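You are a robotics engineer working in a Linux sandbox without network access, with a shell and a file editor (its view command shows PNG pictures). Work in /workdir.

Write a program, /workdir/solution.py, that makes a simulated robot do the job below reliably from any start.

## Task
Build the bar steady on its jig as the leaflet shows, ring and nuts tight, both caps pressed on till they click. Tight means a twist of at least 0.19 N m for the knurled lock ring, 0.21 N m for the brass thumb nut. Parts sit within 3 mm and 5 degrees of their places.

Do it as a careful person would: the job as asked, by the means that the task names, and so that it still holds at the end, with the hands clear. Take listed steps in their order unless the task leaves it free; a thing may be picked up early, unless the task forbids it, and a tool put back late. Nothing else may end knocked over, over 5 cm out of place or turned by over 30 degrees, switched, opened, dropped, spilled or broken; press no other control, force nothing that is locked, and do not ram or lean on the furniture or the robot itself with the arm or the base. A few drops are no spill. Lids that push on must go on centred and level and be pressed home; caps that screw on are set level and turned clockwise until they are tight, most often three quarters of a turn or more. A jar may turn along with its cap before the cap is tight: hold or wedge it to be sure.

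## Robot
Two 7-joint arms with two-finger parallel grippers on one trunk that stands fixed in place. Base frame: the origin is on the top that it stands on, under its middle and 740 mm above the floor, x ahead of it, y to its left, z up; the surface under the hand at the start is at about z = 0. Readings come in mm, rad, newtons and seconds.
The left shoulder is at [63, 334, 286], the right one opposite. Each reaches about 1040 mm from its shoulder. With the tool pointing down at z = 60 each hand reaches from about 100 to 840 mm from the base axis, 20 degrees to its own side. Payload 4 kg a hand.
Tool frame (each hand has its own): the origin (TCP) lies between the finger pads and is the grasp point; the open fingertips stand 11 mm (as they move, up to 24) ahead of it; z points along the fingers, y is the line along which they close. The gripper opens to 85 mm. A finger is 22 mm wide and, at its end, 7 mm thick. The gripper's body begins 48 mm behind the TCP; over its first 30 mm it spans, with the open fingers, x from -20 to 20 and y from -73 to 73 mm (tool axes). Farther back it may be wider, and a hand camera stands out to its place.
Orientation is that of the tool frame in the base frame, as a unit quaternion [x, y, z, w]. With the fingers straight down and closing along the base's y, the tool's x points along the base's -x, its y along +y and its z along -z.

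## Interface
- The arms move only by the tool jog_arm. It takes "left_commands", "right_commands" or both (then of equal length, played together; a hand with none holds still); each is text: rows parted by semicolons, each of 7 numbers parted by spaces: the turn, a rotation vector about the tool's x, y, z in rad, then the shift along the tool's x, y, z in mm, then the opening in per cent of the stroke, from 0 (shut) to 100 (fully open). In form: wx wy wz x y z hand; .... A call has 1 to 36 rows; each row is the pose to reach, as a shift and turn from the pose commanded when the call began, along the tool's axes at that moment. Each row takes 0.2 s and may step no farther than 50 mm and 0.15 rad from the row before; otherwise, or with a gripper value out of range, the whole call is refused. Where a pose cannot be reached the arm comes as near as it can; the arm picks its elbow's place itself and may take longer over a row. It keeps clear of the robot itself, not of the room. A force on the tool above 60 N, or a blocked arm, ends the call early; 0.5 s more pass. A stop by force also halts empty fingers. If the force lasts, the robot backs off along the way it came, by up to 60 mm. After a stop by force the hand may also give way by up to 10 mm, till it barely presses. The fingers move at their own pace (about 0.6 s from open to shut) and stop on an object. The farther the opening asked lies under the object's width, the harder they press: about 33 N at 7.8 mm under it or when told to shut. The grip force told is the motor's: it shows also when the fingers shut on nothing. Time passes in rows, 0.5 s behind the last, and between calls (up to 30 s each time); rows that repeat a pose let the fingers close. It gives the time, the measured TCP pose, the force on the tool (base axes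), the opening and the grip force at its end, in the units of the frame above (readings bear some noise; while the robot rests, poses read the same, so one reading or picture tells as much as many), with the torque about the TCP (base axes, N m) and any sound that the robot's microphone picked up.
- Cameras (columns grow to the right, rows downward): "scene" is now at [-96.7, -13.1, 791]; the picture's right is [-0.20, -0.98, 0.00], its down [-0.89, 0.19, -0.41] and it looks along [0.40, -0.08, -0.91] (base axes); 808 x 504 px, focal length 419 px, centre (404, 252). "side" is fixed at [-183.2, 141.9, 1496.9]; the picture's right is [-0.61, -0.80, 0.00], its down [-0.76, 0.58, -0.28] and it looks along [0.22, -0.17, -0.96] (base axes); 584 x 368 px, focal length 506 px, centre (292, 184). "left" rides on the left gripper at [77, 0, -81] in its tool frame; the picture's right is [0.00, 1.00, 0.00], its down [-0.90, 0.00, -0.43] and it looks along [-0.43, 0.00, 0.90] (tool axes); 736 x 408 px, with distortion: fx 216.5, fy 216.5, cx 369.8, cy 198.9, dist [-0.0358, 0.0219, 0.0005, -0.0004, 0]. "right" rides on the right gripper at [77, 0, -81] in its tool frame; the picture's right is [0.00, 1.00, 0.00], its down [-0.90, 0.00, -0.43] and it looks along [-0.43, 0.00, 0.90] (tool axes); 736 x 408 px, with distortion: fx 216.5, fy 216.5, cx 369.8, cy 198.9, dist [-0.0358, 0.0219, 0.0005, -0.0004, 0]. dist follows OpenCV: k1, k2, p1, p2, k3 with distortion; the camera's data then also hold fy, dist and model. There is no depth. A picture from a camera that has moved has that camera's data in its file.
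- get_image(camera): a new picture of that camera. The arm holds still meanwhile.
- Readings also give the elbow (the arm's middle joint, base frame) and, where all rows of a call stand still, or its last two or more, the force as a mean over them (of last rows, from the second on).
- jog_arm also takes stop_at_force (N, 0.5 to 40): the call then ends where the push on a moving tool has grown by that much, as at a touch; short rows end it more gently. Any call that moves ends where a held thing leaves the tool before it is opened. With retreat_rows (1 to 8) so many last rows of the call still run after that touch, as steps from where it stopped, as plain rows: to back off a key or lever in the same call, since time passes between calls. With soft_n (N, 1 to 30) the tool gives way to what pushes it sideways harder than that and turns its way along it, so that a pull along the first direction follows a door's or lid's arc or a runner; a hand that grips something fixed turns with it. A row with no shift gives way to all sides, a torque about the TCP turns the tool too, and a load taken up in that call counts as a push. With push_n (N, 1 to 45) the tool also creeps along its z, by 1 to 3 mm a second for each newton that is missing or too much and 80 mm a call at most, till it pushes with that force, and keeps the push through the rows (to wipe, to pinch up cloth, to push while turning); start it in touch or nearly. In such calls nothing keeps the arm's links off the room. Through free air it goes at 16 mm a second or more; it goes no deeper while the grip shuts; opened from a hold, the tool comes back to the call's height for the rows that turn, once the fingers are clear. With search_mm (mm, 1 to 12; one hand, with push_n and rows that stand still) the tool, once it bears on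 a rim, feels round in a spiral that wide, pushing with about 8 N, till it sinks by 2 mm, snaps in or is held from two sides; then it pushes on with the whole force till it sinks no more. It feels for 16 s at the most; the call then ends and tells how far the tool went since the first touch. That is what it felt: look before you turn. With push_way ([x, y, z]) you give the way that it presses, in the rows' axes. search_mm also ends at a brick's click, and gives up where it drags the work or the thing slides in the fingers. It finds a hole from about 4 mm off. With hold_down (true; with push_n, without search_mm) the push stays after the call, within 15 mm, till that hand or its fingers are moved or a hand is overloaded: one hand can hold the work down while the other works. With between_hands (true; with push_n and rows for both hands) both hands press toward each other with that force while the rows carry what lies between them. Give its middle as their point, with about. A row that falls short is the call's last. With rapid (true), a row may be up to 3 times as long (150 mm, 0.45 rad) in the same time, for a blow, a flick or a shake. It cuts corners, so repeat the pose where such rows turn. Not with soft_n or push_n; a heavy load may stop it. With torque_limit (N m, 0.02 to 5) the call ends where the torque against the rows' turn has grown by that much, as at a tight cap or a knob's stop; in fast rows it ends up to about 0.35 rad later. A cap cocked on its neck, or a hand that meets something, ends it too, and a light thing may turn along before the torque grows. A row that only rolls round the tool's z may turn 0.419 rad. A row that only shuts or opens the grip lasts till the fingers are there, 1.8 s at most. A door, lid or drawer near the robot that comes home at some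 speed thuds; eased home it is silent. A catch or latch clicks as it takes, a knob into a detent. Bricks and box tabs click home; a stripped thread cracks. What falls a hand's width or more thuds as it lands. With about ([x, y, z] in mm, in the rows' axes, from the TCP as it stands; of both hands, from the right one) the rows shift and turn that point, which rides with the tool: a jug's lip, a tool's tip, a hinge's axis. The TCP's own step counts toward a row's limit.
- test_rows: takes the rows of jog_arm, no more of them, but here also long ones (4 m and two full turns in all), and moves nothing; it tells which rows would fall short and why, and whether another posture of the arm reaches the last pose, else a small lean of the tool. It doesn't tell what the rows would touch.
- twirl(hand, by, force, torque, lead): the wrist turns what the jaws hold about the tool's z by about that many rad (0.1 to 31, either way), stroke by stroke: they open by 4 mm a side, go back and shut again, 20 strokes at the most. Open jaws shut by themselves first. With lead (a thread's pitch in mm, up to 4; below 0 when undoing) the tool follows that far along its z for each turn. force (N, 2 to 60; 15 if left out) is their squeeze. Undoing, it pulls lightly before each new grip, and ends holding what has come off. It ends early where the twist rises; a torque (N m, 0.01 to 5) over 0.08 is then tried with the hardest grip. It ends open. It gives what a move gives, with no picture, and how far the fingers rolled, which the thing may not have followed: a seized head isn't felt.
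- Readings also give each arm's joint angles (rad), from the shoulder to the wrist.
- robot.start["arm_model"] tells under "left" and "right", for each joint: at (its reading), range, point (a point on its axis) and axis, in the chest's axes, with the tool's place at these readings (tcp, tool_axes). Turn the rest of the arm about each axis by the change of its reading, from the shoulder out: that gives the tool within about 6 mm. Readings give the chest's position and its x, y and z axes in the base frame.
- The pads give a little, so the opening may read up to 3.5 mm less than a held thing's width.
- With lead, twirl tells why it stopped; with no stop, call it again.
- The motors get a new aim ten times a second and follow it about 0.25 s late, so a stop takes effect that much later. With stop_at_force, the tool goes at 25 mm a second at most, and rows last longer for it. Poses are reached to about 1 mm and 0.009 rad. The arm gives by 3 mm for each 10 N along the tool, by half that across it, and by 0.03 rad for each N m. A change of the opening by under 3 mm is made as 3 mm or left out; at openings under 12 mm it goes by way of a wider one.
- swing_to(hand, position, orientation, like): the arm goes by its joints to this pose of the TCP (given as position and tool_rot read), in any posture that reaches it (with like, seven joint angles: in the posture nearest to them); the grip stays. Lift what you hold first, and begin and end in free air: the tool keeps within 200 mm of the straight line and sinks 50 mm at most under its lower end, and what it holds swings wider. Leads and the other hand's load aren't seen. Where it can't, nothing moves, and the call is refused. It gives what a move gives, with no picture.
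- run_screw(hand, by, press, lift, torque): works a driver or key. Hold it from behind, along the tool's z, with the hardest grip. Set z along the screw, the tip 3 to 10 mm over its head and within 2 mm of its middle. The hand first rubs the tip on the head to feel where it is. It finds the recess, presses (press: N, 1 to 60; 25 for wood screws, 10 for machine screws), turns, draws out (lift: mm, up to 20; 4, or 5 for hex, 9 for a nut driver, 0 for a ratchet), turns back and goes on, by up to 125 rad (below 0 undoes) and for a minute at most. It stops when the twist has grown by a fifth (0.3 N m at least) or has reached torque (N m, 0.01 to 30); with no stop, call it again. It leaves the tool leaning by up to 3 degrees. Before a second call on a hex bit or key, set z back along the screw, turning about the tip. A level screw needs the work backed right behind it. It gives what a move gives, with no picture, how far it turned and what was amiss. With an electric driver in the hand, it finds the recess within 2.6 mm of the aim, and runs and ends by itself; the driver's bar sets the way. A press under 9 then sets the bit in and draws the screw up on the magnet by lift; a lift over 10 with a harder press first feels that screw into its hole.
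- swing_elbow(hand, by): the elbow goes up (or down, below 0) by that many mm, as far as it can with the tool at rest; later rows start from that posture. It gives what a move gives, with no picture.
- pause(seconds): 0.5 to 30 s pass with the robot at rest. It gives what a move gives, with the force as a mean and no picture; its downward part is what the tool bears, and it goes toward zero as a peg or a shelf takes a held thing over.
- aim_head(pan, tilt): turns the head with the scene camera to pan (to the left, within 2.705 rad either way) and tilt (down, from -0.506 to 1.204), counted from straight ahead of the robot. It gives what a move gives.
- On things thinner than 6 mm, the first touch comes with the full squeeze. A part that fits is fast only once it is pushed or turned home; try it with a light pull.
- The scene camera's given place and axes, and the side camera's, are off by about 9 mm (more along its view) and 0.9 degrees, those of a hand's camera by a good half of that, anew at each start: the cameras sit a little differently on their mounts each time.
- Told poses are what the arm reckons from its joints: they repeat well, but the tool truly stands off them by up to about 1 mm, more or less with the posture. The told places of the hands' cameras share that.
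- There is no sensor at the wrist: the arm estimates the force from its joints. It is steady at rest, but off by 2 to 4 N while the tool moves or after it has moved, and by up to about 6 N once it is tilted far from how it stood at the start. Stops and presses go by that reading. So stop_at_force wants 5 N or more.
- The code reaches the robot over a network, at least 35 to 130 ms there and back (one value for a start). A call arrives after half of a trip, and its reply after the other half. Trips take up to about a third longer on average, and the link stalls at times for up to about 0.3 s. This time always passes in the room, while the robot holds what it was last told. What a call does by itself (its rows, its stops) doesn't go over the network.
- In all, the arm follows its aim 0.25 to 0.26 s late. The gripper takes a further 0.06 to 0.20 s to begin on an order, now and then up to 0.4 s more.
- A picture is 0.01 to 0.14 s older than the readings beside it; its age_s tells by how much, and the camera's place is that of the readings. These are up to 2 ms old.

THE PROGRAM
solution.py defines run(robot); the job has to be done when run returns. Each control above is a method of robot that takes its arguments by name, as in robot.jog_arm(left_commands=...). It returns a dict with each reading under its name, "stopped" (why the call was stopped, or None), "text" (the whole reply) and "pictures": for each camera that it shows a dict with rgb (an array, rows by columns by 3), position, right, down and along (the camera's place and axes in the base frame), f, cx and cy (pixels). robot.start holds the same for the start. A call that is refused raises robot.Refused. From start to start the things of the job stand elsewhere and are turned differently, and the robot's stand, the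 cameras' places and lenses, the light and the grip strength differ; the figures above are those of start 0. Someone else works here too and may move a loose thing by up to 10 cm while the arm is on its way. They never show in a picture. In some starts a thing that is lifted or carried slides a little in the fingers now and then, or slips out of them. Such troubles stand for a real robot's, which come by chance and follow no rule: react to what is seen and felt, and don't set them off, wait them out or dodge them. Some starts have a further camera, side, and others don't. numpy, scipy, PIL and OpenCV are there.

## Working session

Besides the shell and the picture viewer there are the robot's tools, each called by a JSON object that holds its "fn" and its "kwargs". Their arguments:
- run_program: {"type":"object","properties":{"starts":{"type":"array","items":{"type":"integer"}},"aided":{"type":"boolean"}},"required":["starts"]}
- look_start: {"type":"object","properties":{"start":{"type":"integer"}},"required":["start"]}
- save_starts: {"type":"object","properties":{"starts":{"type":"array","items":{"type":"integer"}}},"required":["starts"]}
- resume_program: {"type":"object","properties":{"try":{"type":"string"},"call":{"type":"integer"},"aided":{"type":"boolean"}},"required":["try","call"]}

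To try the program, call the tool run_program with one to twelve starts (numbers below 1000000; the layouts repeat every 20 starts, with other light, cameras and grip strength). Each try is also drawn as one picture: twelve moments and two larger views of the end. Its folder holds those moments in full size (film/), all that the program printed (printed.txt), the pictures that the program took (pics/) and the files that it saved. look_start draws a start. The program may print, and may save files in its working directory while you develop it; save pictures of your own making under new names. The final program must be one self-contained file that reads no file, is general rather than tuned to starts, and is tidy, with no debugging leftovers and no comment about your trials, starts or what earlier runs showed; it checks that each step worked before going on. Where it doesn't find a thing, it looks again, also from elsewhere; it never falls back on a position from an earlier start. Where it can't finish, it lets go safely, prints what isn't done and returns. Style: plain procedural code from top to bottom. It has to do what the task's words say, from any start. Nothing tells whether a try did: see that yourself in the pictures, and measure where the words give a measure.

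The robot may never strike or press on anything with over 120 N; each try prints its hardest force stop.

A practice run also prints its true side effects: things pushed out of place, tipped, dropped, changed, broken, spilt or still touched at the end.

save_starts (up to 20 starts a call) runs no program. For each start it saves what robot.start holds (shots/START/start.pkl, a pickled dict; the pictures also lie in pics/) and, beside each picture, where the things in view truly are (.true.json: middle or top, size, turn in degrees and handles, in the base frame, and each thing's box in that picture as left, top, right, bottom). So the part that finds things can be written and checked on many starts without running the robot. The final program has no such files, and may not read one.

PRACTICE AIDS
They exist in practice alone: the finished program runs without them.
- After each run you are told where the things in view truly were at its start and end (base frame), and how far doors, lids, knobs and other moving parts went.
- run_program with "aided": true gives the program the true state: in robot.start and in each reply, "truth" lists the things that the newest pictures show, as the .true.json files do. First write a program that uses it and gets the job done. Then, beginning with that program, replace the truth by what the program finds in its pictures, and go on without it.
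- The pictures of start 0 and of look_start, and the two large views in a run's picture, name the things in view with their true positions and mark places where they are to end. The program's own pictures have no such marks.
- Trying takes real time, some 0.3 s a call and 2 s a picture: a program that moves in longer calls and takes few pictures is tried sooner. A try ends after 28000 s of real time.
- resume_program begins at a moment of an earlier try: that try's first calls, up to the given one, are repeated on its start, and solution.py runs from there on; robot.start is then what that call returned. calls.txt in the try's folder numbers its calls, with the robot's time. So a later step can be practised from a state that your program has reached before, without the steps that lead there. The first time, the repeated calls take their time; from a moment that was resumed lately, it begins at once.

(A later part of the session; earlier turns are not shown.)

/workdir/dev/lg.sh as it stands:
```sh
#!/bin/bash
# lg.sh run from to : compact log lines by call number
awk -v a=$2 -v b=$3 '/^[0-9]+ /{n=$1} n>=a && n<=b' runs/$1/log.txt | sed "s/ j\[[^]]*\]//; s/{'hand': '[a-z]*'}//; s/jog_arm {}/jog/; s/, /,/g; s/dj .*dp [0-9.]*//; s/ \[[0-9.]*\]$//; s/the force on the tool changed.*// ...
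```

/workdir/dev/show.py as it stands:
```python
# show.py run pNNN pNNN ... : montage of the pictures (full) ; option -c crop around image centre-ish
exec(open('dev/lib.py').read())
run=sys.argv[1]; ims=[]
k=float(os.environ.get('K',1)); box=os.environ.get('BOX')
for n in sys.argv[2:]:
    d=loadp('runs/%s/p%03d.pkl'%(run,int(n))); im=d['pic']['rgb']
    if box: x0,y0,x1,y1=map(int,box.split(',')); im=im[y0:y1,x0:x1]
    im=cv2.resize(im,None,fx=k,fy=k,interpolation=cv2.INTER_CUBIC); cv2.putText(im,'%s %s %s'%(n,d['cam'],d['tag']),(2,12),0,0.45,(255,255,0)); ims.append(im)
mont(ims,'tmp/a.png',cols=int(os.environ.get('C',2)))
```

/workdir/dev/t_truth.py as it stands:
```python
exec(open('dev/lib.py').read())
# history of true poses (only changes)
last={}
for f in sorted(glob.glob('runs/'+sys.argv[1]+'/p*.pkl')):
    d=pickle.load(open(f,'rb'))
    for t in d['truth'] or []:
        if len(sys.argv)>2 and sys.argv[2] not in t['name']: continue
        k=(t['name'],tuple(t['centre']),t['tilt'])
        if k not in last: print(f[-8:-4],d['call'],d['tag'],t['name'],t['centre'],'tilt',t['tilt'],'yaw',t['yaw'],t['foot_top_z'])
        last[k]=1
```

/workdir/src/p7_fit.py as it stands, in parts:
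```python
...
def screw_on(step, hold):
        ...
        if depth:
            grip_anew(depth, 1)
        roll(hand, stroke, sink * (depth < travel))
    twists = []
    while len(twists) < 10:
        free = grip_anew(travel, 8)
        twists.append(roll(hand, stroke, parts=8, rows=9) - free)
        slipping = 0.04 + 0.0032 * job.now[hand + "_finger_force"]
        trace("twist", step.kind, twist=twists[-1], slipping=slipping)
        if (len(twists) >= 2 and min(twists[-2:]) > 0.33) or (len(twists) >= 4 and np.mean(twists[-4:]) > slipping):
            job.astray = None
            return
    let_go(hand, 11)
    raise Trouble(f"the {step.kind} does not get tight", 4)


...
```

{"fn": "run_program", "kwargs": {"starts": [4,6,10,11,12,13,18,0], "aided": true}}

```text
start 4: the program ran to its end; ended at 1672 s after 989 calls; force stops 0; side effects: none; picture: runs/022_start4/film.png
truly, at the start (base frame, mm): bronze sleeve middle [190.0, 191.0, 35.0], turned 139.0 degrees; blue steady housing middle [324.0, 160.0, 25.0], turned -111.0 degrees; ball bearing middle [117.0, 35.0, 6.0], turned 141.0 degrees; ball bearing middle [27.0, 223.0, 6.0], turned 97.0 degrees; black spacer ring middle [108.0, 219.0, 6.0], turned 120.0 degrees; short link middle [317.0, -379.0, 19.0], turned 11.0 degrees; short link middle [328.0, -435.0, 19.0], turned 11.0 degrees; short link middle [339.0, -491.0, 19.0], turned 11.0 degrees; knurled lock ring middle [196.0, -380.0, 9.0], turned -157.0 degrees; brass thumb nut middle [41.0, -222.0, 8.0], turned -30.0 degrees; brass thumb nut middle [87.0, -424.0, 8.0], turned 10.0 degrees; brass thumb nut middle [389.0, -303.0, 8.0], turned 114.0 degrees; yellow dust cap middle [194.0, -599.0, 10.0], turned -104.0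 degrees; red grease cap middle [240.0, 34.0, 8.0], turned 8.0 degrees; leaflet middle [557.0, -139.0, 133.0], turned -90.0 degrees; wooden link rest middle [328.0, -435.0, 8.0], turned 11.0 degrees
truly, at the end (base frame, mm): bronze sleeve middle [262.0, -155.0, 47.0], turned 104.0 degrees; blue steady housing middle [275.0, -155.0, 37.0], turned -90.0 degrees; ball bearing middle [262.0, -155.0, 50.0], turned -175.0 degrees; ball bearing middle [262.0, -155.0, 26.0], turned 85.0 degrees; black spacer ring middle [262.0, -155.0, 38.0], turned 73.0 degrees; short link middle [262.0, -236.0, 26.0], turned -30.0 degrees; short link middle [333.0, -114.0, 26.0], turned 90.0 degrees; short link middle [193.0, -115.0, 26.0], turned 30.0 degrees; knurled lock ring middle [262.0, -155.0, 66.0], turned -49.0 degrees; brass thumb nut middle [227.0, -94.0, 38.0], turned -36.0 degrees; brass thumb nut middle [227.0, -216.0, 38.0], turned -22.0 degrees; brass thumb nut middle [332.0, -156.0, 38.0], turned -126.0 degrees; yellow dust cap middle [262.0, -155.0, 84.0], turned -2.0 degrees; red grease cap middle [212.0, -155.0, 38.0], turned -21.0 degrees
built 14 t 1672.2 calls 989

start 6: the program ran to its end; ended at 1508 s after 910 calls; force stops 0; side effects: none; picture: runs/022_start6/film.png
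truly, at the start (base frame, mm): bronze sleeve middle [423.0, 79.0, 35.0], turned -40.0 degrees; blue steady housing middle [445.0, 233.0, 25.0], turned 103.0 degrees; ball bearing middle [118.0, -45.0, 6.0], turned -109.0 degrees; ball bearing middle [105.0, 116.0, 6.0], turned 112.0 degrees; black spacer ring middle [311.0, 340.0, 6.0], turned -5.0 degrees; short link middle [308.0, -289.0, 19.0], turned 14.0 degrees; short link middle [322.0, -344.0, 19.0], turned 14.0 degrees; short link middle [336.0, -399.0, 19.0], turned 14.0 degrees; knurled lock ring middle [438.0, -515.0, 9.0], turned -56.0 degrees; brass thumb nut middle [158.0, -130.0, 8.0], turned 41.0 degrees; brass thumb nut middle [106.0, -403.0, 8.0], turned 173.0 degrees; brass thumb nut middle [439.0, -311.0, 8.0], turned 99.0 degrees; yellow dust cap middle [456.0, -410.0, 10.0], turned 164.0 degrees; red grease cap middle [220.0, 184.0, 8.0], turned -78.0 degrees; leaflet middle [600.0, -94.0, 133.0], turned -86.0 degrees; wooden link rest middle [322.0, -344.0, 8.0], turned 14.0 degrees
truly, at the end (base frame, mm): bronze sleeve middle [312.0, -105.0, 47.0], turned -37.0 degrees; blue steady housing middle [325.0, -105.0, 37.0], turned -90.0 degrees; ball bearing middle [312.0, -105.0, 50.0], turned -124.0 degrees; ball bearing middle [312.0, -105.0, 26.0], turned 73.0 degrees; black spacer ring middle [312.0, -105.0, 38.0], turned -31.0 degrees; short link middle [382.0, -65.0, 26.0], turned 90.0 degrees; short link middle [311.0, -185.0, 26.0], turned -30.0 degrees; short link middle [242.0, -65.0, 26.0], turned 30.0 degrees; knurled lock ring middle [312.0, -105.0, 66.0], turned 80.0 degrees; brass thumb nut middle [277.0, -44.0, 38.0], turned 68.0 degrees; brass thumb nut middle [277.0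, -165.0, 38.0], turned 76.0 degrees; brass thumb nut middle [382.0, -105.0, 38.0], turned -121.0 degrees; yellow dust cap middle [312.0, -105.0, 84.0], turned -135.0 degrees; red grease cap middle [262.0, -105.0, 38.0], turned -19.0 degrees
there is no room to take the bearing from this side; trying again
built 14 t 1507.5 calls 910

start 10: the program ran to its end; ended at 3180 s after 1915 calls; force stops 0; side effects: none; picture: runs/022_start10/film.png
truly, at the start (base frame, mm): bronze sleeve middle [206.0, 313.0, 35.0], turned 37.0 degrees; blue steady housing middle [394.0, 217.0, 25.0], turned 92.0 degrees; ball bearing middle [230.0, 90.0, 6.0], turned -50.0 degrees; ball bearing middle [284.0, 427.0, 6.0], turned 78.0 degrees; black spacer ring middle [128.0, 172.0, 6.0], turned -78.0 degrees; short link middle [335.0, -334.0, 19.0], turned -10.0 degrees; short link middle [325.0, -391.0, 19.0], turned -10.0 degrees; short link middle [315.0, -447.0, 19.0], turned -10.0 degrees; knurled lock ring middle [189.0, -288.0, 9.0], turned 125.0 degrees; brass thumb nut middle [89.0, -145.0, 8.0], turned -34.0 degrees; brass thumb nut middle [303.0, -545.0, 8.0], turned -102.0 degrees; brass thumb nut middle [370.0, -273.0, 8.0], turned 76.0 degrees; yellow dust cap middle [475.0, -356.0, 10.0], turned -126.0 degrees; red grease cap middle [458.0, -196.0, 8.0], turned -103.0 degrees; leaflet middle [588.0, -28.0, 133.0], turned -89.0 degrees; wooden link rest middle [325.0, -391.0, 8.0], turned -10.0 degrees
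truly, at the end (base frame, mm): bronze sleeve middle [312.0, -105.0, 47.0], turned 0.0 degrees; blue steady housing middle [325.0, -105.0, 37.0], turned -90.0 degrees; ball bearing middle [312.0, -105.0, 26.0], turned -58.0 degrees; ball bearing middle [312.0, -105.0, 50.0], turned 71.0 degrees; black spacer ring middle [312.0, -105.0, 38.0], turned -118.0 degrees; short link middle [242.0, -64.0, 26.0], turned 30.0 degrees; short link middle [311.0, -186.0, 26.0], turned -30.0 degrees; short link middle [382.0, -65.0, 26.0], turned 89.0 degrees; knurled lock ring middle [312.0, -105.0, 66.0], turned 140.0 degrees; brass thumb nut middle [382.0, -106.0, 38.0], turned 52.0 degrees; brass thumb nut middle [277.0, -165.0, 38.0], turned 68.0 degrees; brass thumb nut middle [278.0, -44.0, 38.0], turned 130.0 degrees; yellow dust cap middle [312.0, -105.0, 84.0], turned -84.0 degrees; red grease cap middle [262.0, -105.0, 38.0], turned -118.0 degrees
the fingers did not close on the middle of the bearing; trying again
the nut does not get tight; trying again
the nut does not get tight; trying again
the nut does not get tight; trying again
built 14 t 3180.4 calls 1915

start 11: the program ran to its end; ended at 1516 s after 949 calls; force stops 0; side effects: none; picture: runs/022_start11/film.png
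truly, at the start (base frame, mm): bronze sleeve middle [101.0, -146.0, 35.0], turned -139.0 degrees; blue steady housing middle [331.0, 230.0, 25.0], turned -6.0 degrees; ball bearing middle [117.0, -75.0, 6.0], turned 154.0 degrees; ball bearing middle [117.0, 101.0, 6.0], turned -64.0 degrees; black spacer ring middle [278.0, -10.0, 6.0], turned 103.0 degrees; short link middle [258.0, -381.0, 19.0], turned -9.0 degrees; short link middle [249.0, -437.0, 19.0], turned -9.0 degrees; short link middle [240.0, -494.0, 19.0], turned -9.0 degrees; knurled lock ring middle [123.0, -419.0, 9.0], turned 104.0 degrees; brass thumb nut middle [428.0, -373.0, 8.0], turned -149.0 degrees; brass thumb nut middle [345.0, -537.0, 8.0], turned -43.0 degrees; brass thumb nut middle [256.0, -597.0, 8.0], turned -157.0 degrees; yellow dust cap middle [304.0, -727.0, 10.0], turned 99.0 degrees; red grease cap middle [439.0, -227.0, 8.0], turned -21.0 degrees; leaflet middle [599.0, -296.0, 133.0], turned -83.0 degrees; wooden link rest middle [249.0, -437.0, 8.0], turned -9.0 degrees
truly, at the end (base frame, mm): bronze sleeve middle [312.0, -205.0, 47.0], turned -123.0 degrees; blue steady housing middle [325.0, -205.0, 37.0], turned -90.0 degrees; ball bearing middle [312.0, -205.0, 50.0], turned 175.0 degrees; ball bearing middle [312.0, -205.0, 26.0], turned -116.0 degrees; black spacer ring middle [312.0, -205.0, 38.0], turned 77.0 degrees; short link middle [243.0, -165.0, 26.0], turned 30.0 degrees; short link middle [311.0, -286.0, 26.0], turned -30.0 degrees; short link middle [382.0, -165.0, 26.0], turned 90.0 degrees; knurled lock ring middle [312.0, -205.0, 66.0], turned -147.0 degrees; brass thumb nut middle [277.0, -265.0, 38.0], turned 22.0 degrees; brass thumb nut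 middle [278.0, -144.0, 38.0], turned -131.0 degrees; brass thumb nut middle [382.0, -206.0, 38.0], turned 26.0 degrees; yellow dust cap middle [312.0, -205.0, 84.0], turned -179.0 degrees; red grease cap middle [262.0, -205.0, 38.0], turned -28.0 degrees
the left arm was stopped on its way: stopped (left hand): the held thing left the tool; the commanded pose is now the measured one; trying again
built 14 t 1516.2 calls 949

start 12: the program ran to its end; ended at 803 s after 400 calls; force stops 0; side effects: none; picture: runs/022_start12/film.png
truly, at the start (base frame, mm): bronze sleeve middle [248.0, 297.0, 35.0], turned -163.0 degrees; blue steady housing middle [367.0, 270.0, 25.0], turned -100.0 degrees; ball bearing middle [359.0, 426.0, 6.0], turned 59.0 degrees; ball bearing middle [213.0, 141.0, 6.0], turned -64.0 degrees; black spacer ring middle [53.0, 193.0, 6.0], turned -151.0 degrees; short link middle [348.0, -305.0, 19.0], turned -28.0 degrees; short link middle [322.0, -356.0, 19.0], turned -28.0 degrees; short link middle [295.0, -406.0, 19.0], turned -28.0 degrees; knurled lock ring middle [68.0, -235.0, 9.0], turned 16.0 degrees; brass thumb nut middle [115.0, -555.0, 8.0], turned 116.0 degrees; brass thumb nut middle [356.0, -476.0, 8.0], turned 78.0 degrees; brass thumb nut middle [415.0, -515.0, 8.0], turned -92.0 degrees; yellow dust cap middle [442.0, -292.0, 10.0], turned -44.0 degrees; red grease cap middle [138.0, -57.0, 8.0], turned 47.0 degrees; leaflet middle [598.0, -184.0, 133.0], turned -85.0 degrees; rusty tack plate middle [450.0, -980.0, 225.0], turned 0.0 degrees
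truly, at the end (base frame, mm): bronze sleeve middle [312.0, -105.0, 47.0], turned 166.0 degrees; blue steady housing middle [325.0, -105.0, 37.0], turned -90.0 degrees; ball bearing middle [359.0, 426.0, 6.0], turned 59.0 degrees; ball bearing middle [312.0, -105.0, 26.0], turned -98.0 degrees; black spacer ring middle [311.0, -105.0, 61.0], turned 163.0 degrees; short link middle [348.0, -305.0, 19.0], turned -28.0 degrees; short link middle [322.0, -356.0, 19.0], turned -28.0 degrees; short link middle [295.0, -406.0, 19.0], turned -28.0 degrees; knurled lock ring middle [68.0, -235.0, 9.0], turned 16.0 degrees; brass thumb nut middle [115.0, -555.0, 8.0], turned 116.0 degrees; brass thumb nut middle [356.0, -476.0, 8.0], turned 78.0 degrees; brass thumb nut middle [415.0, -515.0, 8.0], turned -92.0 degrees; yellow dust cap middle [442.0, -292.0, 10.0], turned -44.0 degrees; red grease cap middle [138.0, -57.0, 8.0], turned 47.0 degrees
the bearing slipped out of the fingers; trying again
the right arm was stopped on its way: stopped (right hand): the held thing left the tool; the commanded pose is now the measured one; trying again
the spacer sticks in the housing's mouth; trying again
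the fingers did not close on the middle of the spacer; trying again
the fingers did not close on the middle of the spacer; trying again
the fingers did not close on the middle of the spacer; trying again
the fingers did not close on the middle of the spacer; trying again
the spacer slipped out of the fingers; trying again
the fingers did not close on the middle of the spacer; trying again
the fingers did not close on the middle of the spacer; trying again
the fingers did not close on the middle of the spacer; trying again
the fingers did not close on the middle of the spacer; trying again
the fingers did not close on the middle of the spacer; trying again
Stopped: the fingers did not close on the middle of the spacer. Not done: spacer, bearing, lock ring, link, link, link, nut, nut, nut, red cap, yellow cap
built 3 t 802.6 calls 400

start 13: the program ran to its end; ended at 1838 s after 1052 calls; force stops 0; side effects: none; picture: runs/022_start13/film.png
truly, at the start (base frame, mm): bronze sleeve middle [379.0, 504.0, 35.0], turned 100.0 degrees; blue steady housing middle [482.0, 290.0, 25.0], turned -34.0 degrees; ball bearing middle [315.0, 417.0, 6.0], turned 145.0 degrees; ball bearing middle [217.0, 323.0, 6.0], turned -42.0 degrees; black spacer ring middle [627.0, 518.0, 6.0], turned 110.0 degrees; short link middle [114.0, -65.0, 19.0], turned -48.0 degrees; short link middle [72.0, -104.0, 19.0], turned -48.0 degrees; short link middle [29.0, -142.0, 19.0], turned -48.0 degrees; knurled lock ring middle [-98.0, 152.0, 9.0], turned -168.0 degrees; brass thumb nut middle [191.0, -3.0, 8.0], turned -46.0 degrees; brass thumb nut middle [267.0, -133.0, 8.0], turned 81.0 degrees; brass thumb nut middle [10.0, 135.0, 8.0], turned 147.0 degrees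; yellow dust cap middle [63.0, 192.0, 10.0], turned 112.0 degrees; red grease cap middle [114.0, 236.0, 8.0], turned 165.0 degrees; leaflet middle [551.0, -26.0, 133.0], turned -134.0 degrees; wooden link rest middle [72.0, -104.0, 8.0], turned -48.0 degrees
truly, at the end (base frame, mm): bronze sleeve middle [288.0, 129.0, 47.0], turned 41.0 degrees; blue steady housing middle [297.0, 120.0, 37.0], turned -135.0 degrees; ball bearing middle [288.0, 130.0, 50.0], turned 104.0 degrees; ball bearing middle [288.0, 129.0, 26.0], turned -54.0 degrees; black spacer ring middle [288.0, 129.0, 38.0], turned 65.0 degrees; short link middle [231.0, 72.0, 26.0], turned -75.0 degrees; short link middle [365.0, 108.0, 26.0], turned 45.0 degrees; short link middle [266.0, 207.0, 26.0], turned -15.0 degrees; knurled lock ring middle [288.0, 129.0, 66.0], turned 106.0 degrees; brass thumb nut middle [337.0, 80.0, 38.0], turned 16.0 degrees; brass thumb nut middle [306.0, 197.0, 38.0], turned -144.0 degrees; brass thumb nut middle [220.0, 111.0, 38.0], turned -124.0 degrees; yellow dust cap middle [288.0, 129.0, 84.0], turned 80.0 degrees; red grease cap middle [252.0, 165.0, 38.0], turned 154.0 degrees
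no sleeve is to be seen; trying again
the left arm was stopped on its way: stopped (left hand): the held thing left the tool; the commanded pose is now the measured one; trying again
the link slipped out of the fingers; trying again
built 14 t 1837.5 calls 1052

start 18: the program ran to its end; ended at 1905 s after 1114 calls; force stops 0; side effects: none; picture: runs/022_start18/film.png
truly, at the start (base frame, mm): bronze sleeve middle [-4.0, 585.0, 35.0], turned 27.0 degrees; blue steady housing middle [129.0, 489.0, 25.0], turned 108.0 degrees; ball bearing middle [333.0, 246.0, 6.0], turned 59.0 degrees; ball bearing middle [207.0, 345.0, 6.0], turned 82.0 degrees; black spacer ring middle [139.0, 686.0, 6.0], turned -98.0 degrees; short link middle [248.0, -2.0, 19.0], turned -34.0 degrees; short link middle [216.0, -49.0, 19.0], turned -34.0 degrees; short link middle [184.0, -97.0, 19.0], turned -34.0 degrees; knurled lock ring middle [-16.0, 91.0, 9.0], turned -97.0 degrees; brass thumb nut middle [148.0, -219.0, 8.0], turned 156.0 degrees; brass thumb nut middle [-25.0, -164.0, 8.0], turned -24.0 degrees; brass thumb nut middle [339.0, -138.0, 8.0], turned -153.0 degrees; yellow dust cap middle [83.0, -84.0, 10.0], turned -53.0 degrees; red grease cap middle [277.0, 542.0, 8.0], turned 56.0 degrees; leaflet middle [490.0, 113.0, 133.0], turned -87.0 degrees; wooden link rest middle [216.0, -49.0, 8.0], turned -34.0 degrees
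truly, at the end (base frame, mm): bronze sleeve middle [212.0, 195.0, 47.0], turned -128.0 degrees; blue steady housing middle [225.0, 195.0, 37.0], turned -90.0 degrees; ball bearing middle [212.0, 195.0, 50.0], turned 71.0 degrees; ball bearing middle [212.0, 195.0, 26.0], turned 89.0 degrees; black spacer ring middle [212.0, 195.0, 38.0], turned 170.0 degrees; short link middle [142.0, 235.0, 26.0], turned 30.0 degrees; short link middle [283.0, 235.0, 26.0], turned 90.0 degrees; short link middle [211.0, 114.0, 26.0], turned -30.0 degrees; knurled lock ring middle [212.0, 195.0, 66.0], turned 139.0 degrees; brass thumb nut middle [282.0, 194.0, 38.0], turned -131.0 degrees; brass thumb nut middle [176.0, 135.0, 38.0], turned 136.0 degrees; brass thumb nut middle [178.0, 256.0, 38.0], turned -70.0 degrees; yellow dust cap middle [212.0, 195.0, 84.0], turned -147.0 degrees; red grease cap middle [162.0, 195.0, 38.0], turned -90.0 degrees; rusty tack plate middle [350.0, -680.0, 225.0], turned 0.0 degrees
truly, parts that move: top tool cabinet drawer slides from 0 (shut) to 375 (open) mm: 0 at the start, 0 to 0 on the way, 0 at the end
the fingers did not close on the middle of the spacer; trying again
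the lock ring slipped out of the fingers; trying again
the left arm was stopped on its way: stopped (left hand): the held thing left the tool; the commanded pose is now the measured one; trying again
the fingers did not close on the middle of the yellow cap; trying again
the yellow cap is not where it was seen; trying again
the yellow cap is not where it was seen; trying again
the yellow cap lies upside down; trying again
the right arm was stopped on its way: stopped (right hand): the held thing left the tool; the commanded pose is now the measured one; trying again
built 14 t 1904.5 calls 1114

start 0: the program ran to its end; ended at 1509 s after 932 calls; force stops 0; side effects: none; picture: runs/022_start0/film.png
truly, at the start (base frame, mm): bronze sleeve middle [120.0, 193.0, 35.0], turned 140.0 degrees; blue steady housing middle [389.0, 260.0, 25.0], turned 105.0 degrees; ball bearing middle [118.0, 29.0, 6.0], turned -149.0 degrees; ball bearing middle [29.0, 85.0, 6.0], turned -5.0 degrees; black spacer ring middle [308.0, 93.0, 6.0], turned 25.0 degrees; short link middle [238.0, -361.0, 19.0], turned 14.0 degrees; short link middle [251.0, -416.0, 19.0], turned 14.0 degrees; short link middle [265.0, -471.0, 19.0], turned 14.0 degrees; knurled lock ring middle [125.0, -147.0, 9.0], turned 95.0 degrees; brass thumb nut middle [308.0, -290.0, 8.0], turned -162.0 degrees; brass thumb nut middle [162.0, -251.0, 8.0], turned -123.0 degrees; brass thumb nut middle [466.0, -473.0, 8.0], turned 2.0 degrees; yellow dust cap middle [524.0, -431.0, 10.0], turned 34.0 degrees; red grease cap middle [454.0, -34.0, 8.0], turned -36.0 degrees; leaflet middle [589.0, -91.0, 133.0], turned -88.0 degrees; rusty tack plate middle [450.0, -980.0, 225.0], turned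 0.0 degrees
truly, at the end (base frame, mm): bronze sleeve middle [312.0, -105.0, 47.0], turned 98.0 degrees; blue steady housing middle [325.0, -105.0, 37.0], turned -90.0 degrees; ball bearing middle [312.0, -105.0, 50.0], turned -161.0 degrees; ball bearing middle [312.0, -105.0, 26.0], turned -43.0 degrees; black spacer ring middle [312.0, -105.0, 38.0], turned 10.0 degrees; short link middle [311.0, -186.0, 26.0], turned -29.0 degrees; short link middle [382.0, -65.0, 26.0], turned 90.0 degrees; short link middle [241.0, -65.0, 26.0], turned 30.0 degrees; knurled lock ring middle [312.0, -105.0, 66.0], turned 128.0 degrees; brass thumb nut middle [382.0, -105.0, 38.0], turned -96.0 degrees; brass thumb nut middle [276.0, -166.0, 38.0], turned -57.0 degrees; brass thumb nut middle [277.0, -44.0, 38.0], turned 131.0 degrees; yellow dust cap middle [312.0, -105.0, 84.0], turned 94.0 degrees; red grease cap middle [262.0, -105.0, 38.0], turned -49.0 degrees
built 14 t 1508.7 calls 932
```

```bash
cd /workdir; cat dev/t_turns.py; python3 dev/t_turns.py runs/022_start{0,4,6,10,11,13,18}; for s in 0 4 6 10 11 13 18; do echo $s; grep '## twist' runs/022_start$s/log.txt | sed 's/## twist //; s/twist=//; s/slipping=/\//' | tr '\n' ' ' | sed 's/ \//\//g'; echo; done
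```

```text
exec(open('dev/lib.py').read())
import re
for run in sys.argv[1:]:
    D=[pickle.load(open(f,'rb')) for f in sorted(glob.glob(run+'/p*.pkl'))]
    g=[float(x) for x in re.findall(r' w2[6-9]\.\d g(\d+)',open(run+'/log.txt').read())]
    out=[]; m=None
    for d in D:
        if not d['truth']: continue
        k=d['state']['held'].kind if d['state']['held'] else None
        if d['tag'].startswith('measure') and k in('nut','lock ring'):
            P=np.array(d['now'][d['cam']+'_position']); T=[t for t in d['truth'] if NAMES.get(t['name'])==k]
            t=min(T,key=lambda t:np.linalg.norm(np.array(t['centre'])[:2]-P[:2])); m=(k,t)
        elif m and not d['tag'].startswith('measure'):
            T=[t for t in d['truth'] if t['name']==m[1]['name'] and np.linalg.norm(np.array(t['centre'])[:2]-m[1]['centre'][:2])<8]
            if T:
                out.append('%s %d'%(m[0][:4],wrapped(m[1]['yaw']-T[0]['yaw']-(1728 if m[0]=='nut' else 960)))); m=None
    print(run[-8:],'grip',np.median([x for x in g if x>15]) if g else None,out)
2_start0 grip 33.0 ['lock 120', 'nut 31', 'nut 30', 'nut 29']
2_start4 grip 42.0 ['lock 120', 'nut 39', 'nut 45', 'nut 42']
2_start6 grip 32.0 ['lock 121', 'nut 33', 'nut 31', 'nut 33']
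_start10 grip 22.0 ['lock 120', 'nut 33', 'nut 28', 'nut 28']
_start11 grip 31.0 ['lock 120', 'nut 35', 'nut 34', 'nut 33']
_start13 grip 34.0 ['lock 121', 'nut 31', 'nut 30', 'nut 34']
_start18 grip 37.0 ['lock 121', 'nut 38', 'nut 35', 'nut 35']
0
lock ring 0.44/0.14 lock ring 0.44/0.15 nut 0.18/0.15 nut 0.22/0.14 nut 0.14/0.15 nut 0.14/0.15 nut 0.18/0.14 nut 0.12/0.14 nut 0.11/0.14 nut 0.1/0.14 nut 0.26/0.15 nut 0.14/0.14 nut 0.21/0.15 nut 0.19/0.14 nut 0.15/0.14 
4
lock ring 0.67/0.17 lock ring 0.55/0.17 nut 0.25/0.17 nut 0.2/0.17 nut 0.23/0.17 nut 0.19/0.17 nut 0.21/0.17 nut 0.31/0.17 nut 0.29/0.17 nut 0.3/0.17 nut 0.12/0.17 nut 0.17/0.17 nut 0.16/0.18 nut 0.24/0.17 nut 0.19/0.17 
6
lock ring 0.53/0.14 lock ring 0.52/0.14 nut 0.18/0.14 nut 0.14/0.14 nut 0.24/0.14 nut 0.26/0.14 nut 0.28/0.14 nut 0.17/0.14 nut 0.15/0.14 nut 0.18/0.14 nut 0.22/0.14 nut 0.17/0.14 nut 0.18/0.14 nut 0.24/0.14 
10
lock ring 0.21/0.11 lock ring 0.25/0.11 lock ring 0.26/0.11 lock ring 0.32/0.11 nut 0.03/0.11 nut 0.16/0.11 nut 0.02/0.11 nut 0.05/0.11 nut 0.15/0.11 nut 0.1/0.11 nut 0.12/0.11 nut 0.2/0.11 nut 0.14/0.11 nut 0.05/0.11 nut 0.09/0.11 nut 0.1/0.11 nut 0.04/0.11 nut -0.05/0.11 nut 0.14/0.11 nut 0.11/0.11 nut 0.1/0.11 nut 0.05/0.11 nut 0.13/0.11 nut 0.14/0.11 nut 0.05/0.11 nut 0.05/0.11 nut 0.12/0.11 nut 0.12/0.11 nut 0.12/0.11 nut 0.07/0.11 nut 0.17/0.11 nut 0.07/0.11 nut 0.16/0.11 nut 0.03/0.11 nut 0.0/0.11 nut 0.11/0.11 nut 0.08/0.11 nut 0.07/0.11 nut 0.06/0.11 nut 0.06/0.11 nut 0.08/0.11 nut 0.02/0.11 nut 0.12/0.11 nut -0.07/0.11 nut 0.11/0.11 nut 0.1/0.11 nut 0.1/0.11 nut 0.08/0.11 nut 0.08/0.11 nut 0.12/0.11 nut 0.08/0.11 nut 0.09/0.11 nut 0.14/0.11 nut 0.08/0.11 nut 0.22/0.11 
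11
lock ring 0.57/0.14 lock ring 0.57/0.14 nut 0.17/0.14 nut 0.2/0.14 nut 0.27/0.14 nut 0.2/0.14 nut 0.19/0.14 nut 0.26/0.14 nut 0.18/0.14 nut 0.21/0.14 nut 0.23/0.14 nut 0.2/0.14 nut 0.26/0.14 nut 0.24/0.14 
13
lock ring 0.48/0.15 lock ring 0.44/0.14 nut 0.2/0.15 nut 0.16/0.15 nut 0.15/0.15 nut 0.15/0.15 nut 0.21/0.15 nut 0.23/0.15 nut 0.23/0.15 nut 0.29/0.15 nut 0.14/0.15 nut 0.15/0.15 nut 0.17/0.15 nut 0.14/0.15 
18
lock ring 0.57/0.16 lock ring 0.59/0.16 nut 0.24/0.16 nut 0.25/0.16 nut 0.28/0.16 nut 0.17/0.16 nut 0.3/0.16 nut 0.25/0.16 nut 0.29/0.16 nut 0.32/0.16 nut 0.19/0.16 nut 0.19/0.16 nut 0.14/0.16 nut 0.2/0.16 
```

```bash
cd /workdir; grep -n '^>>\|^!!\|^##' runs/022_start12/log.txt | cut -c1-190 | sed -n 1,140p; python3 dev/t_truth.py 022_start12 spacer
```

```text
2:>> calibrate  
33:>> do_step sleeve 
34:>> look_for sleeve 
35:>> look_from_above sleeve   
42:>> pick_up  sleeve right h71 t0 c0.0 s
43:>> come_close  sleeve right h71 t0 c0.0 s
55:## grip sleeve shift=0.66 share=0.76
57:>> put_on sleeve  right h45 t0 c0.0 s
60:>> measure right 
62:## measure sleeve slide=-0.55 share=0.76 jig=[ 1.42  0.   -0.19 -0.33]
66:## touch sleeve miss=[ 0.33  0.03 -0.45] sounds=
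69:>> check sleeve right 
71:## check sleeve miss=[-0.04 -0.07  0.14  0.  ] share=0.82
72:>> do_step housing 
73:>> pick_up  housing right h424 t0 c0.0 s
74:>> come_close  housing right h424 t0 c0.0 s
84:## grip housing shift=-0.0 share=0.48
86:>> put_on housing  right h75 t0 c1.6 s
90:>> measure right 
92:## measure housing slide=0.59 share=0.49 jig=[ 1.67  0.36  0.27 -0.32]
96:## touch housing miss=[ 0.01 -0.4  -0.5 ] sounds=
99:>> check housing right 
101:## check housing miss=[0.03 0.32 0.51 0.27] share=0.64
102:>> do_step bearing 
103:>> pick_up  bearing right h107 t0 c0.0 s
104:>> come_close  bearing right h107 t0 c0.0 s
114:## grip bearing shift=-0.72 share=0.75
116:!! pick_up: the bearing slipped out of the fingers
117:!! do_step: the bearing slipped out of the fingers
120:>> do_step bearing 
121:>> has_got_on bearing 
122:>> look_round bearing  
125:>> pick_up  bearing right h17 t0 c0.0 s
126:>> come_close  bearing right h17 t0 c0.0 s
136:## grip bearing shift=-0.27 share=0.65
138:>> put_on bearing  right h345 t0 c2.9 s
140:!! put_on: the right arm was stopped on its way: stopped (right hand): the held thing left the tool; the commanded pose is now the measured one
141:!! do_step: the right arm was stopped on its way: stopped (right hand): the held thing left the tool; the commanded pose is now the measured one
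143:>> do_step bearing 
144:>> has_got_on bearing 
145:>> look_round bearing  
148:>> pick_up  bearing right h18 t0 c0.0 s
149:>> come_close  bearing right h18 t0 c0.0 s
159:## grip bearing shift=-0.81 share=0.73
161:>> put_on bearing  right h0 t0 c2.8 s
165:>> measure right 
167:## measure bearing slide=0.36 share=0.68 jig=[ 1.84  0.01  0.07 -0.33]
171:## touch bearing miss=[-0.18  0.24 -0.4 ] sounds=
177:## tamp bearing miss=0.28
179:>> check bearing right 
181:## check bearing miss=[ 0.78 -0.05  0.12  0.  ] share=0.51
182:>> do_step spacer 
183:>> pick_up  spacer right h321 t0 c0.4 s
184:>> come_close  spacer right h321 t0 c0.4 s
194:## grip spacer shift=1.03 share=0.39
196:>> put_on spacer  right h270 t0 c2.8 s
200:>> measure right 
202:## measure spacer slide=0.26 share=0.46 jig=[ 1.35 -0.28  0.09 -0.31]
206:## touch spacer miss=[ 0.28 -0.82 -0.53] sounds=
212:## tamp spacer miss=7.38
214:## tamp spacer miss=6.48
215:!! do_step: the spacer sticks in the housing's mouth
218:>> do_step spacer 
219:>> has_got_on spacer 
220:>> look_round spacer  
223:>> examine spacer  
236:## examine spacer near=[ 295.28 -124.37   20.  ] pose=[ 308.83 -102.48   58.63  -71.62] lean=32.34 merit=0.5
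237:>> pick_up  spacer left h-72 t0 c2.9 s
238:>> come_close  spacer left h-72 t0 c2.9 s
248:!! pick_up: the fingers did not close on the middle of the spacer
249:!! do_step: the fingers did not close on the middle of the spacer
250:>> do_step spacer 
251:>> has_got_on spacer 
252:>> look_round spacer  
255:>> examine spacer  
264:## examine spacer near=[273.04 -82.77  20.  ] pose=[ 309.04 -102.65   56.37  -27.17] lean=34.22 merit=0.6
265:>> pick_up  spacer right h-27 t0 c3.2 s
266:>> come_close  spacer right h-27 t0 c3.2 s
280:!! pick_up: the fingers did not close on the middle of the spacer
281:!! do_step: the fingers did not close on the middle of the spacer
282:>> do_step spacer 
283:>> has_got_on spacer 
284:>> look_round spacer  
287:>> examine spacer  
296:## examine spacer near=[271.19 -88.91  20.  ] pose=[ 311.84 -101.62   58.14  -82.51] lean=27.77 merit=0.54
297:>> pick_up  spacer right h97 t0 c2.9 s
298:>> come_close  spacer right h97 t0 c2.9 s
309:!! pick_up: the fingers did not close on the middle of the spacer
310:!! do_step: the fingers did not close on the middle of the spacer
311:>> do_step spacer 
312:>> has_got_on spacer 
313:>> look_round spacer  
316:>> examine spacer  
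325:## examine spacer near=[ 276.24 -102.28   20.  ] pose=[ 310.06 -102.21   55.29  -78.84] lean=20.08 merit=0.48
326:>> pick_up  spacer right h-79 t0 c3.8 s
327:>> come_close  spacer right h-79 t0 c3.8 s
337:!! pick_up: the fingers did not close on the middle of the spacer
338:!! do_step: the fingers did not close on the middle of the spacer
339:>> do_step spacer 
340:>> has_got_on spacer 
341:>> look_round spacer  
344:>> examine spacer  
353:## examine spacer near=[278.27 -97.98  20.  ] pose=[ 312.36 -100.69   58.87 -112.3 ] lean=36.34 merit=0.48
354:>> pick_up  spacer left h-112 t0 c2.7 s
355:>> come_close  spacer left h-112 t0 c2.7 s
368:!! pick_up: the spacer slipped out of the fingers
369:!! do_step: the spacer slipped out of the fingers
372:>> do_step spacer 
373:>> has_got_on spacer 
374:>> look_round spacer  
377:>> examine spacer  
385:## examine spacer near=[271.65 -84.77  20.  ] pose=[ 308.02 -100.72   54.57  -47.33] lean=36.12 merit=0.62
386:>> pick_up  spacer right h133 t0 c3.4 s
387:>> come_close  spacer right h133 t0 c3.4 s
402:!! pick_up: the fingers did not close on the middle of the spacer
403:!! do_step: the fingers did not close on the middle of the spacer
404:>> do_step spacer 
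405:>> has_got_on spacer 
406:>> look_round spacer  
409:>> examine spacer  
417:## examine spacer near=[277.97 -85.01  20.  ] pose=[ 309.13 -102.02   53.45  -41.78] lean=34.98 merit=0.65
418:>> pick_up  spacer left h138 t0 c5.3 s
419:>> come_close  spacer left h138 t0 c5.3 s
432:!! pick_up: the fingers did not close on the middle of the spacer
433:!! do_step: the fingers did not close on the middle of the spacer
434:>> do_step spacer 
435:>> has_got_on spacer 
436:>> look_round spacer  
439:>> examine spacer  
449:## examine spacer near=[ 277.07 -103.9    20.  ] pose=[307.87 -99.49  54.8  -54.47] lean=43.0 merit=0.54
450:>> pick_up  spacer right h-54 t-42 c8.7 s
451:>> come_close  spacer right h-54 t-42 c8.7 s
465:!! pick_up: the fingers did not close on the middle of the spacer
466:!! do_step: the fingers did not close on the middle of the spacer
467:>> do_step spacer 
468:>> has_got_on spacer 
469:>> look_round spacer  
472:>> examine spacer  
481:## examine spacer near=[273.61 -87.7   20.  ] pose=[ 309.13 -101.52   54.92  -50.78] lean=34.29 merit=0.54
482:>> pick_up  spacer right h129 t45 c9.4 s
p000 0 start black spacer ring [53.0, 193.0, 6.0] tilt 0 yaw -151.0 [0.0, 12.0]
p039 144 measure right black spacer ring [311.0, -104.0, 106.0] tilt 0 yaw 159.0 [99.0, 112.0]
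p040 157 look_round spacer  black spacer ring [312.0, -105.0, 61.0] tilt 13 yaw 160.0 [48.0, 74.0]
p060 266 look_round spacer  black spacer ring [312.0, -105.0, 61.0] tilt 28 yaw 163.0 [41.0, 81.0]
p076 355 look_round spacer  black spacer ring [311.0, -105.0, 61.0] tilt 28 yaw 163.0 [41.0, 81.0]
```

```bash
cd /workdir; dev/lg.sh 022_start12 134 157 190; K=1.5 BOX=200,120,560,408 C=3 python3 dev/show.py 022_start12 38 39 40 41 42 43; for s in 0 4 6 10 11 12 13 18; do echo $s $(grep '## tamp\|## touch spacer\|## touch bear\|## grip spacer\|## measure spacer' runs/022_start$s/log.txt | sed 's/## //; s/sounds=//; s/jig=.*//' | tr '\n' ' '); done
```

```text
134 test_rows {} every row is in reach
135 jog r t234.7 [52.7,193.7,102.0] F[0.6,2.2,0.4] M[-0.1,0.15,-0.01] w69.1 g0
136 jog_arm {'stop_at_force': 7} r t238.1 [52.5,193.9,32.2] F[-0.5,2.0,0.6] M[-0.06,-0.01,0.04] w69.1 g0
137 jog_arm {'stop_at_force': 7} r t239.1 [52.7,194.1,26.1] F[0.8,1.4,-1.2] M[0.0,0.16,-0.05] w69.1 g0
138 jog r t240.8 [52.4,194.3,27.3] F[0.9,-0.1,2.7] M[0.01,0.12,-0.12] w46.8 g24
139 get_image {'camera': 'right'} p038 pick_up  spacer
## grip spacer shift=1.03 share=0.39
140 jog r t242.0 [53.0,193.2,81.2] F[-0.4,0.7,-1.0] M[0.14,0.1,0.0] w46.8 g24
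>> put_on spacer  right h270 t0 c2.8 s
141 swing_to  r t245.4 [321.4,-117.4,150.0] F[0.5,3.5,-0.5] M[-0.25,0.16,-0.07] w46.8 g24 
142 swing_to  r t246.3 [310.7,-102.6,133.9] F[0.7,3.5,-0.3] M[-0.46,0.07,0.13] w46.8 g23 
143 jog r t247.2 [311.1,-103.6,126.6] F[0.0,2.0,-0.9] M[-0.14,0.02,0.03] w46.8 g24
>> measure right 
144 get_image {'camera': 'right'} p039 measure right
## measure spacer slide=0.26 share=0.46 jig=[ 1.35 -0.28  0.09 -0.31]
145 jog r t248.2 [312.3,-103.1,114.5] F[-1.6,1.9,-0.1] M[-0.1,-0.16,0.03] w46.8 g24
146 jog_arm {'stop_at_force': 7} r t250.6 [312.5,-104.1,83.9] F[-1.5,0.1,0.3] M[0.05,-0.03,0.07] w46.8 g24 {'stopped': "stopped in row 8 (right hand): 
147 jog_arm {'stop_at_force': 7} r t251.7 [312.5,-104.0,83.9] F[-0.6,0.3,0.5] M[0.06,0.06,0.09] w46.8 g24 {'stopped': "stopped in row 1 (right hand): 
## touch spacer miss=[ 0.28 -0.82 -0.53] sounds=
148 jog r t252.7 [312.3,-102.8,83.9] F[0.0,1.6,-0.3] M[-0.01,0.14,0.08] w58.0 g0
149 jog r t253.5 [311.3,-103.0,108.1] F[0.5,2.6,-0.6] M[-0.12,0.15,-0.03] w58.0 g0
150 jog r t254.7 [311.5,-103.1,107.9] F[0.4,2.5,-0.3] M[-0.1,0.16,0.0] w36.0 g0
151 jog_arm {'stop_at_force': 7} r t256.5 [312.3,-102.9,92.3] F[0.1,1.2,-1.3] M[-0.01,0.0,-0.08] w36.0 g0 {'stopped': "stopped in row 6 (right hand): 
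152 jog_arm {'stop_at_force': 7} r t257.7 [312.1,-102.9,92.4] F[-1.1,2.3,0.3] M[-0.14,-0.14,-0.11] w36.0 g0 {'stopped': "stopped in row 3 (right hand): 
## tamp spacer miss=7.38
153 jog_arm {'push_n': 15} r t258.9 [312.7,-102.6,91.5] F[-0.3,-1.0,15.2] M[-0.15,0.04,-0.01] w37.2 g3
## tamp spacer miss=6.48
!! do_step: the spacer sticks in the housing's mouth
154 jog r t259.9 [309.9,-103.8,147.5] F[1.0,1.7,-1.6] M[-0.01,0.19,0.04] w36.0 g0 {'stopped': 'stopped in row 3 (right hand): the held thing left the tool; the commanded pose is now the meas
155 jog r t260.7 [311.3,-103.8,173.6] F[-0.2,2.7,-2.0] M[-0.18,0.15,0.0] w36.0 g0
>> do_step spacer 
>> has_got_on spacer 
>> look_round spacer  
156 swing_to  r t267.1 [319.6,-104.1,148.9] F[-1.5,1.6,-0.7] M[0.01,-0.09,0.23] w36.0 g0 
157 get_image {'camera': 'right'} p040 look_round spacer 
>> examine spacer  
0 touch bearing miss=[0.04 0.32 0.31] tamp bearing miss=-0.02 grip spacer shift=-0.85 share=0.42 measure spacer slide=1.15 share=0.59 touch spacer miss=[-0.15 0.29 0.18] tamp spacer miss=-0.22 touch bearing miss=[ 0.33 0.37 -1.2 ] tamp bearing miss=-0.22
4 touch bearing miss=[-0.2 -0.08 -1.54] tamp bearing miss=-0.12 grip spacer shift=0.27 share=0.42 measure spacer slide=0.16 share=0.51 touch spacer miss=[ 0.41 -0. -0.75] tamp spacer miss=-0.22 touch bearing miss=[ 0.18 0.54 -0.04] tamp bearing miss=-0.02
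6 touch bearing miss=[ 0.07 -0.37 -0.4 ] tamp bearing miss=-0.42 grip spacer shift=-0.96 share=0.49 measure spacer slide=1.69 share=0.7 touch spacer miss=[ 0.33 -0.38 -1.9 ] tamp spacer miss=-0.22 touch bearing miss=[ 0.41 -0.13 0.16] tamp bearing miss=-0.02
10 touch bearing miss=[ 0.22 -0.08 -0.41] tamp bearing miss=-0.32 grip spacer shift=-0.52 share=0.46 measure spacer slide=1.28 share=0.51 touch spacer miss=[ 0.58 0.68 -2.04] tamp spacer miss=-0.12 touch bearing miss=[ 0.84 0.48 -0.62] tamp bearing miss=-0.32
11 touch bearing miss=[-0.04 -0.17 -0.23] tamp bearing miss=-0.62 grip spacer shift=-1.87 share=0.4 measure spacer slide=1.63 share=0.51 touch spacer miss=[-0.54 -0.15 -1.62] tamp spacer miss=-0.32 touch bearing miss=[-0.01 0.24 -0.26] tamp bearing miss=-0.22
12 touch bearing miss=[-0.18 0.24 -0.4 ] tamp bearing miss=0.28 grip spacer shift=1.03 share=0.39 measure spacer slide=0.26 share=0.46 touch spacer miss=[ 0.28 -0.82 -0.53] tamp spacer miss=7.38 tamp spacer miss=6.48
13 touch bearing miss=[0.23 0.61 0.26] tamp bearing miss=-0.12 grip spacer shift=0.08 share=0.47 measure spacer slide=0.37 share=0.47 touch spacer miss=[0.5 0.01 0.1 ] tamp spacer miss=0.28 touch bearing miss=[ 0.98 -0.24 0.31] tamp bearing miss=0.28
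18 touch bearing miss=[ 0.09 -0.19 -0.2 ] tamp bearing miss=0.18 grip spacer shift=-0.34 share=0.54 grip spacer shift=0.43 share=0.41 measure spacer slide=0.11 share=0.56 touch spacer miss=[-0.36 -0.13 0.12] tamp spacer miss=-0.12 touch bearing miss=[-0.06 -0.11 -0.05] tamp bearing miss=0.18
```

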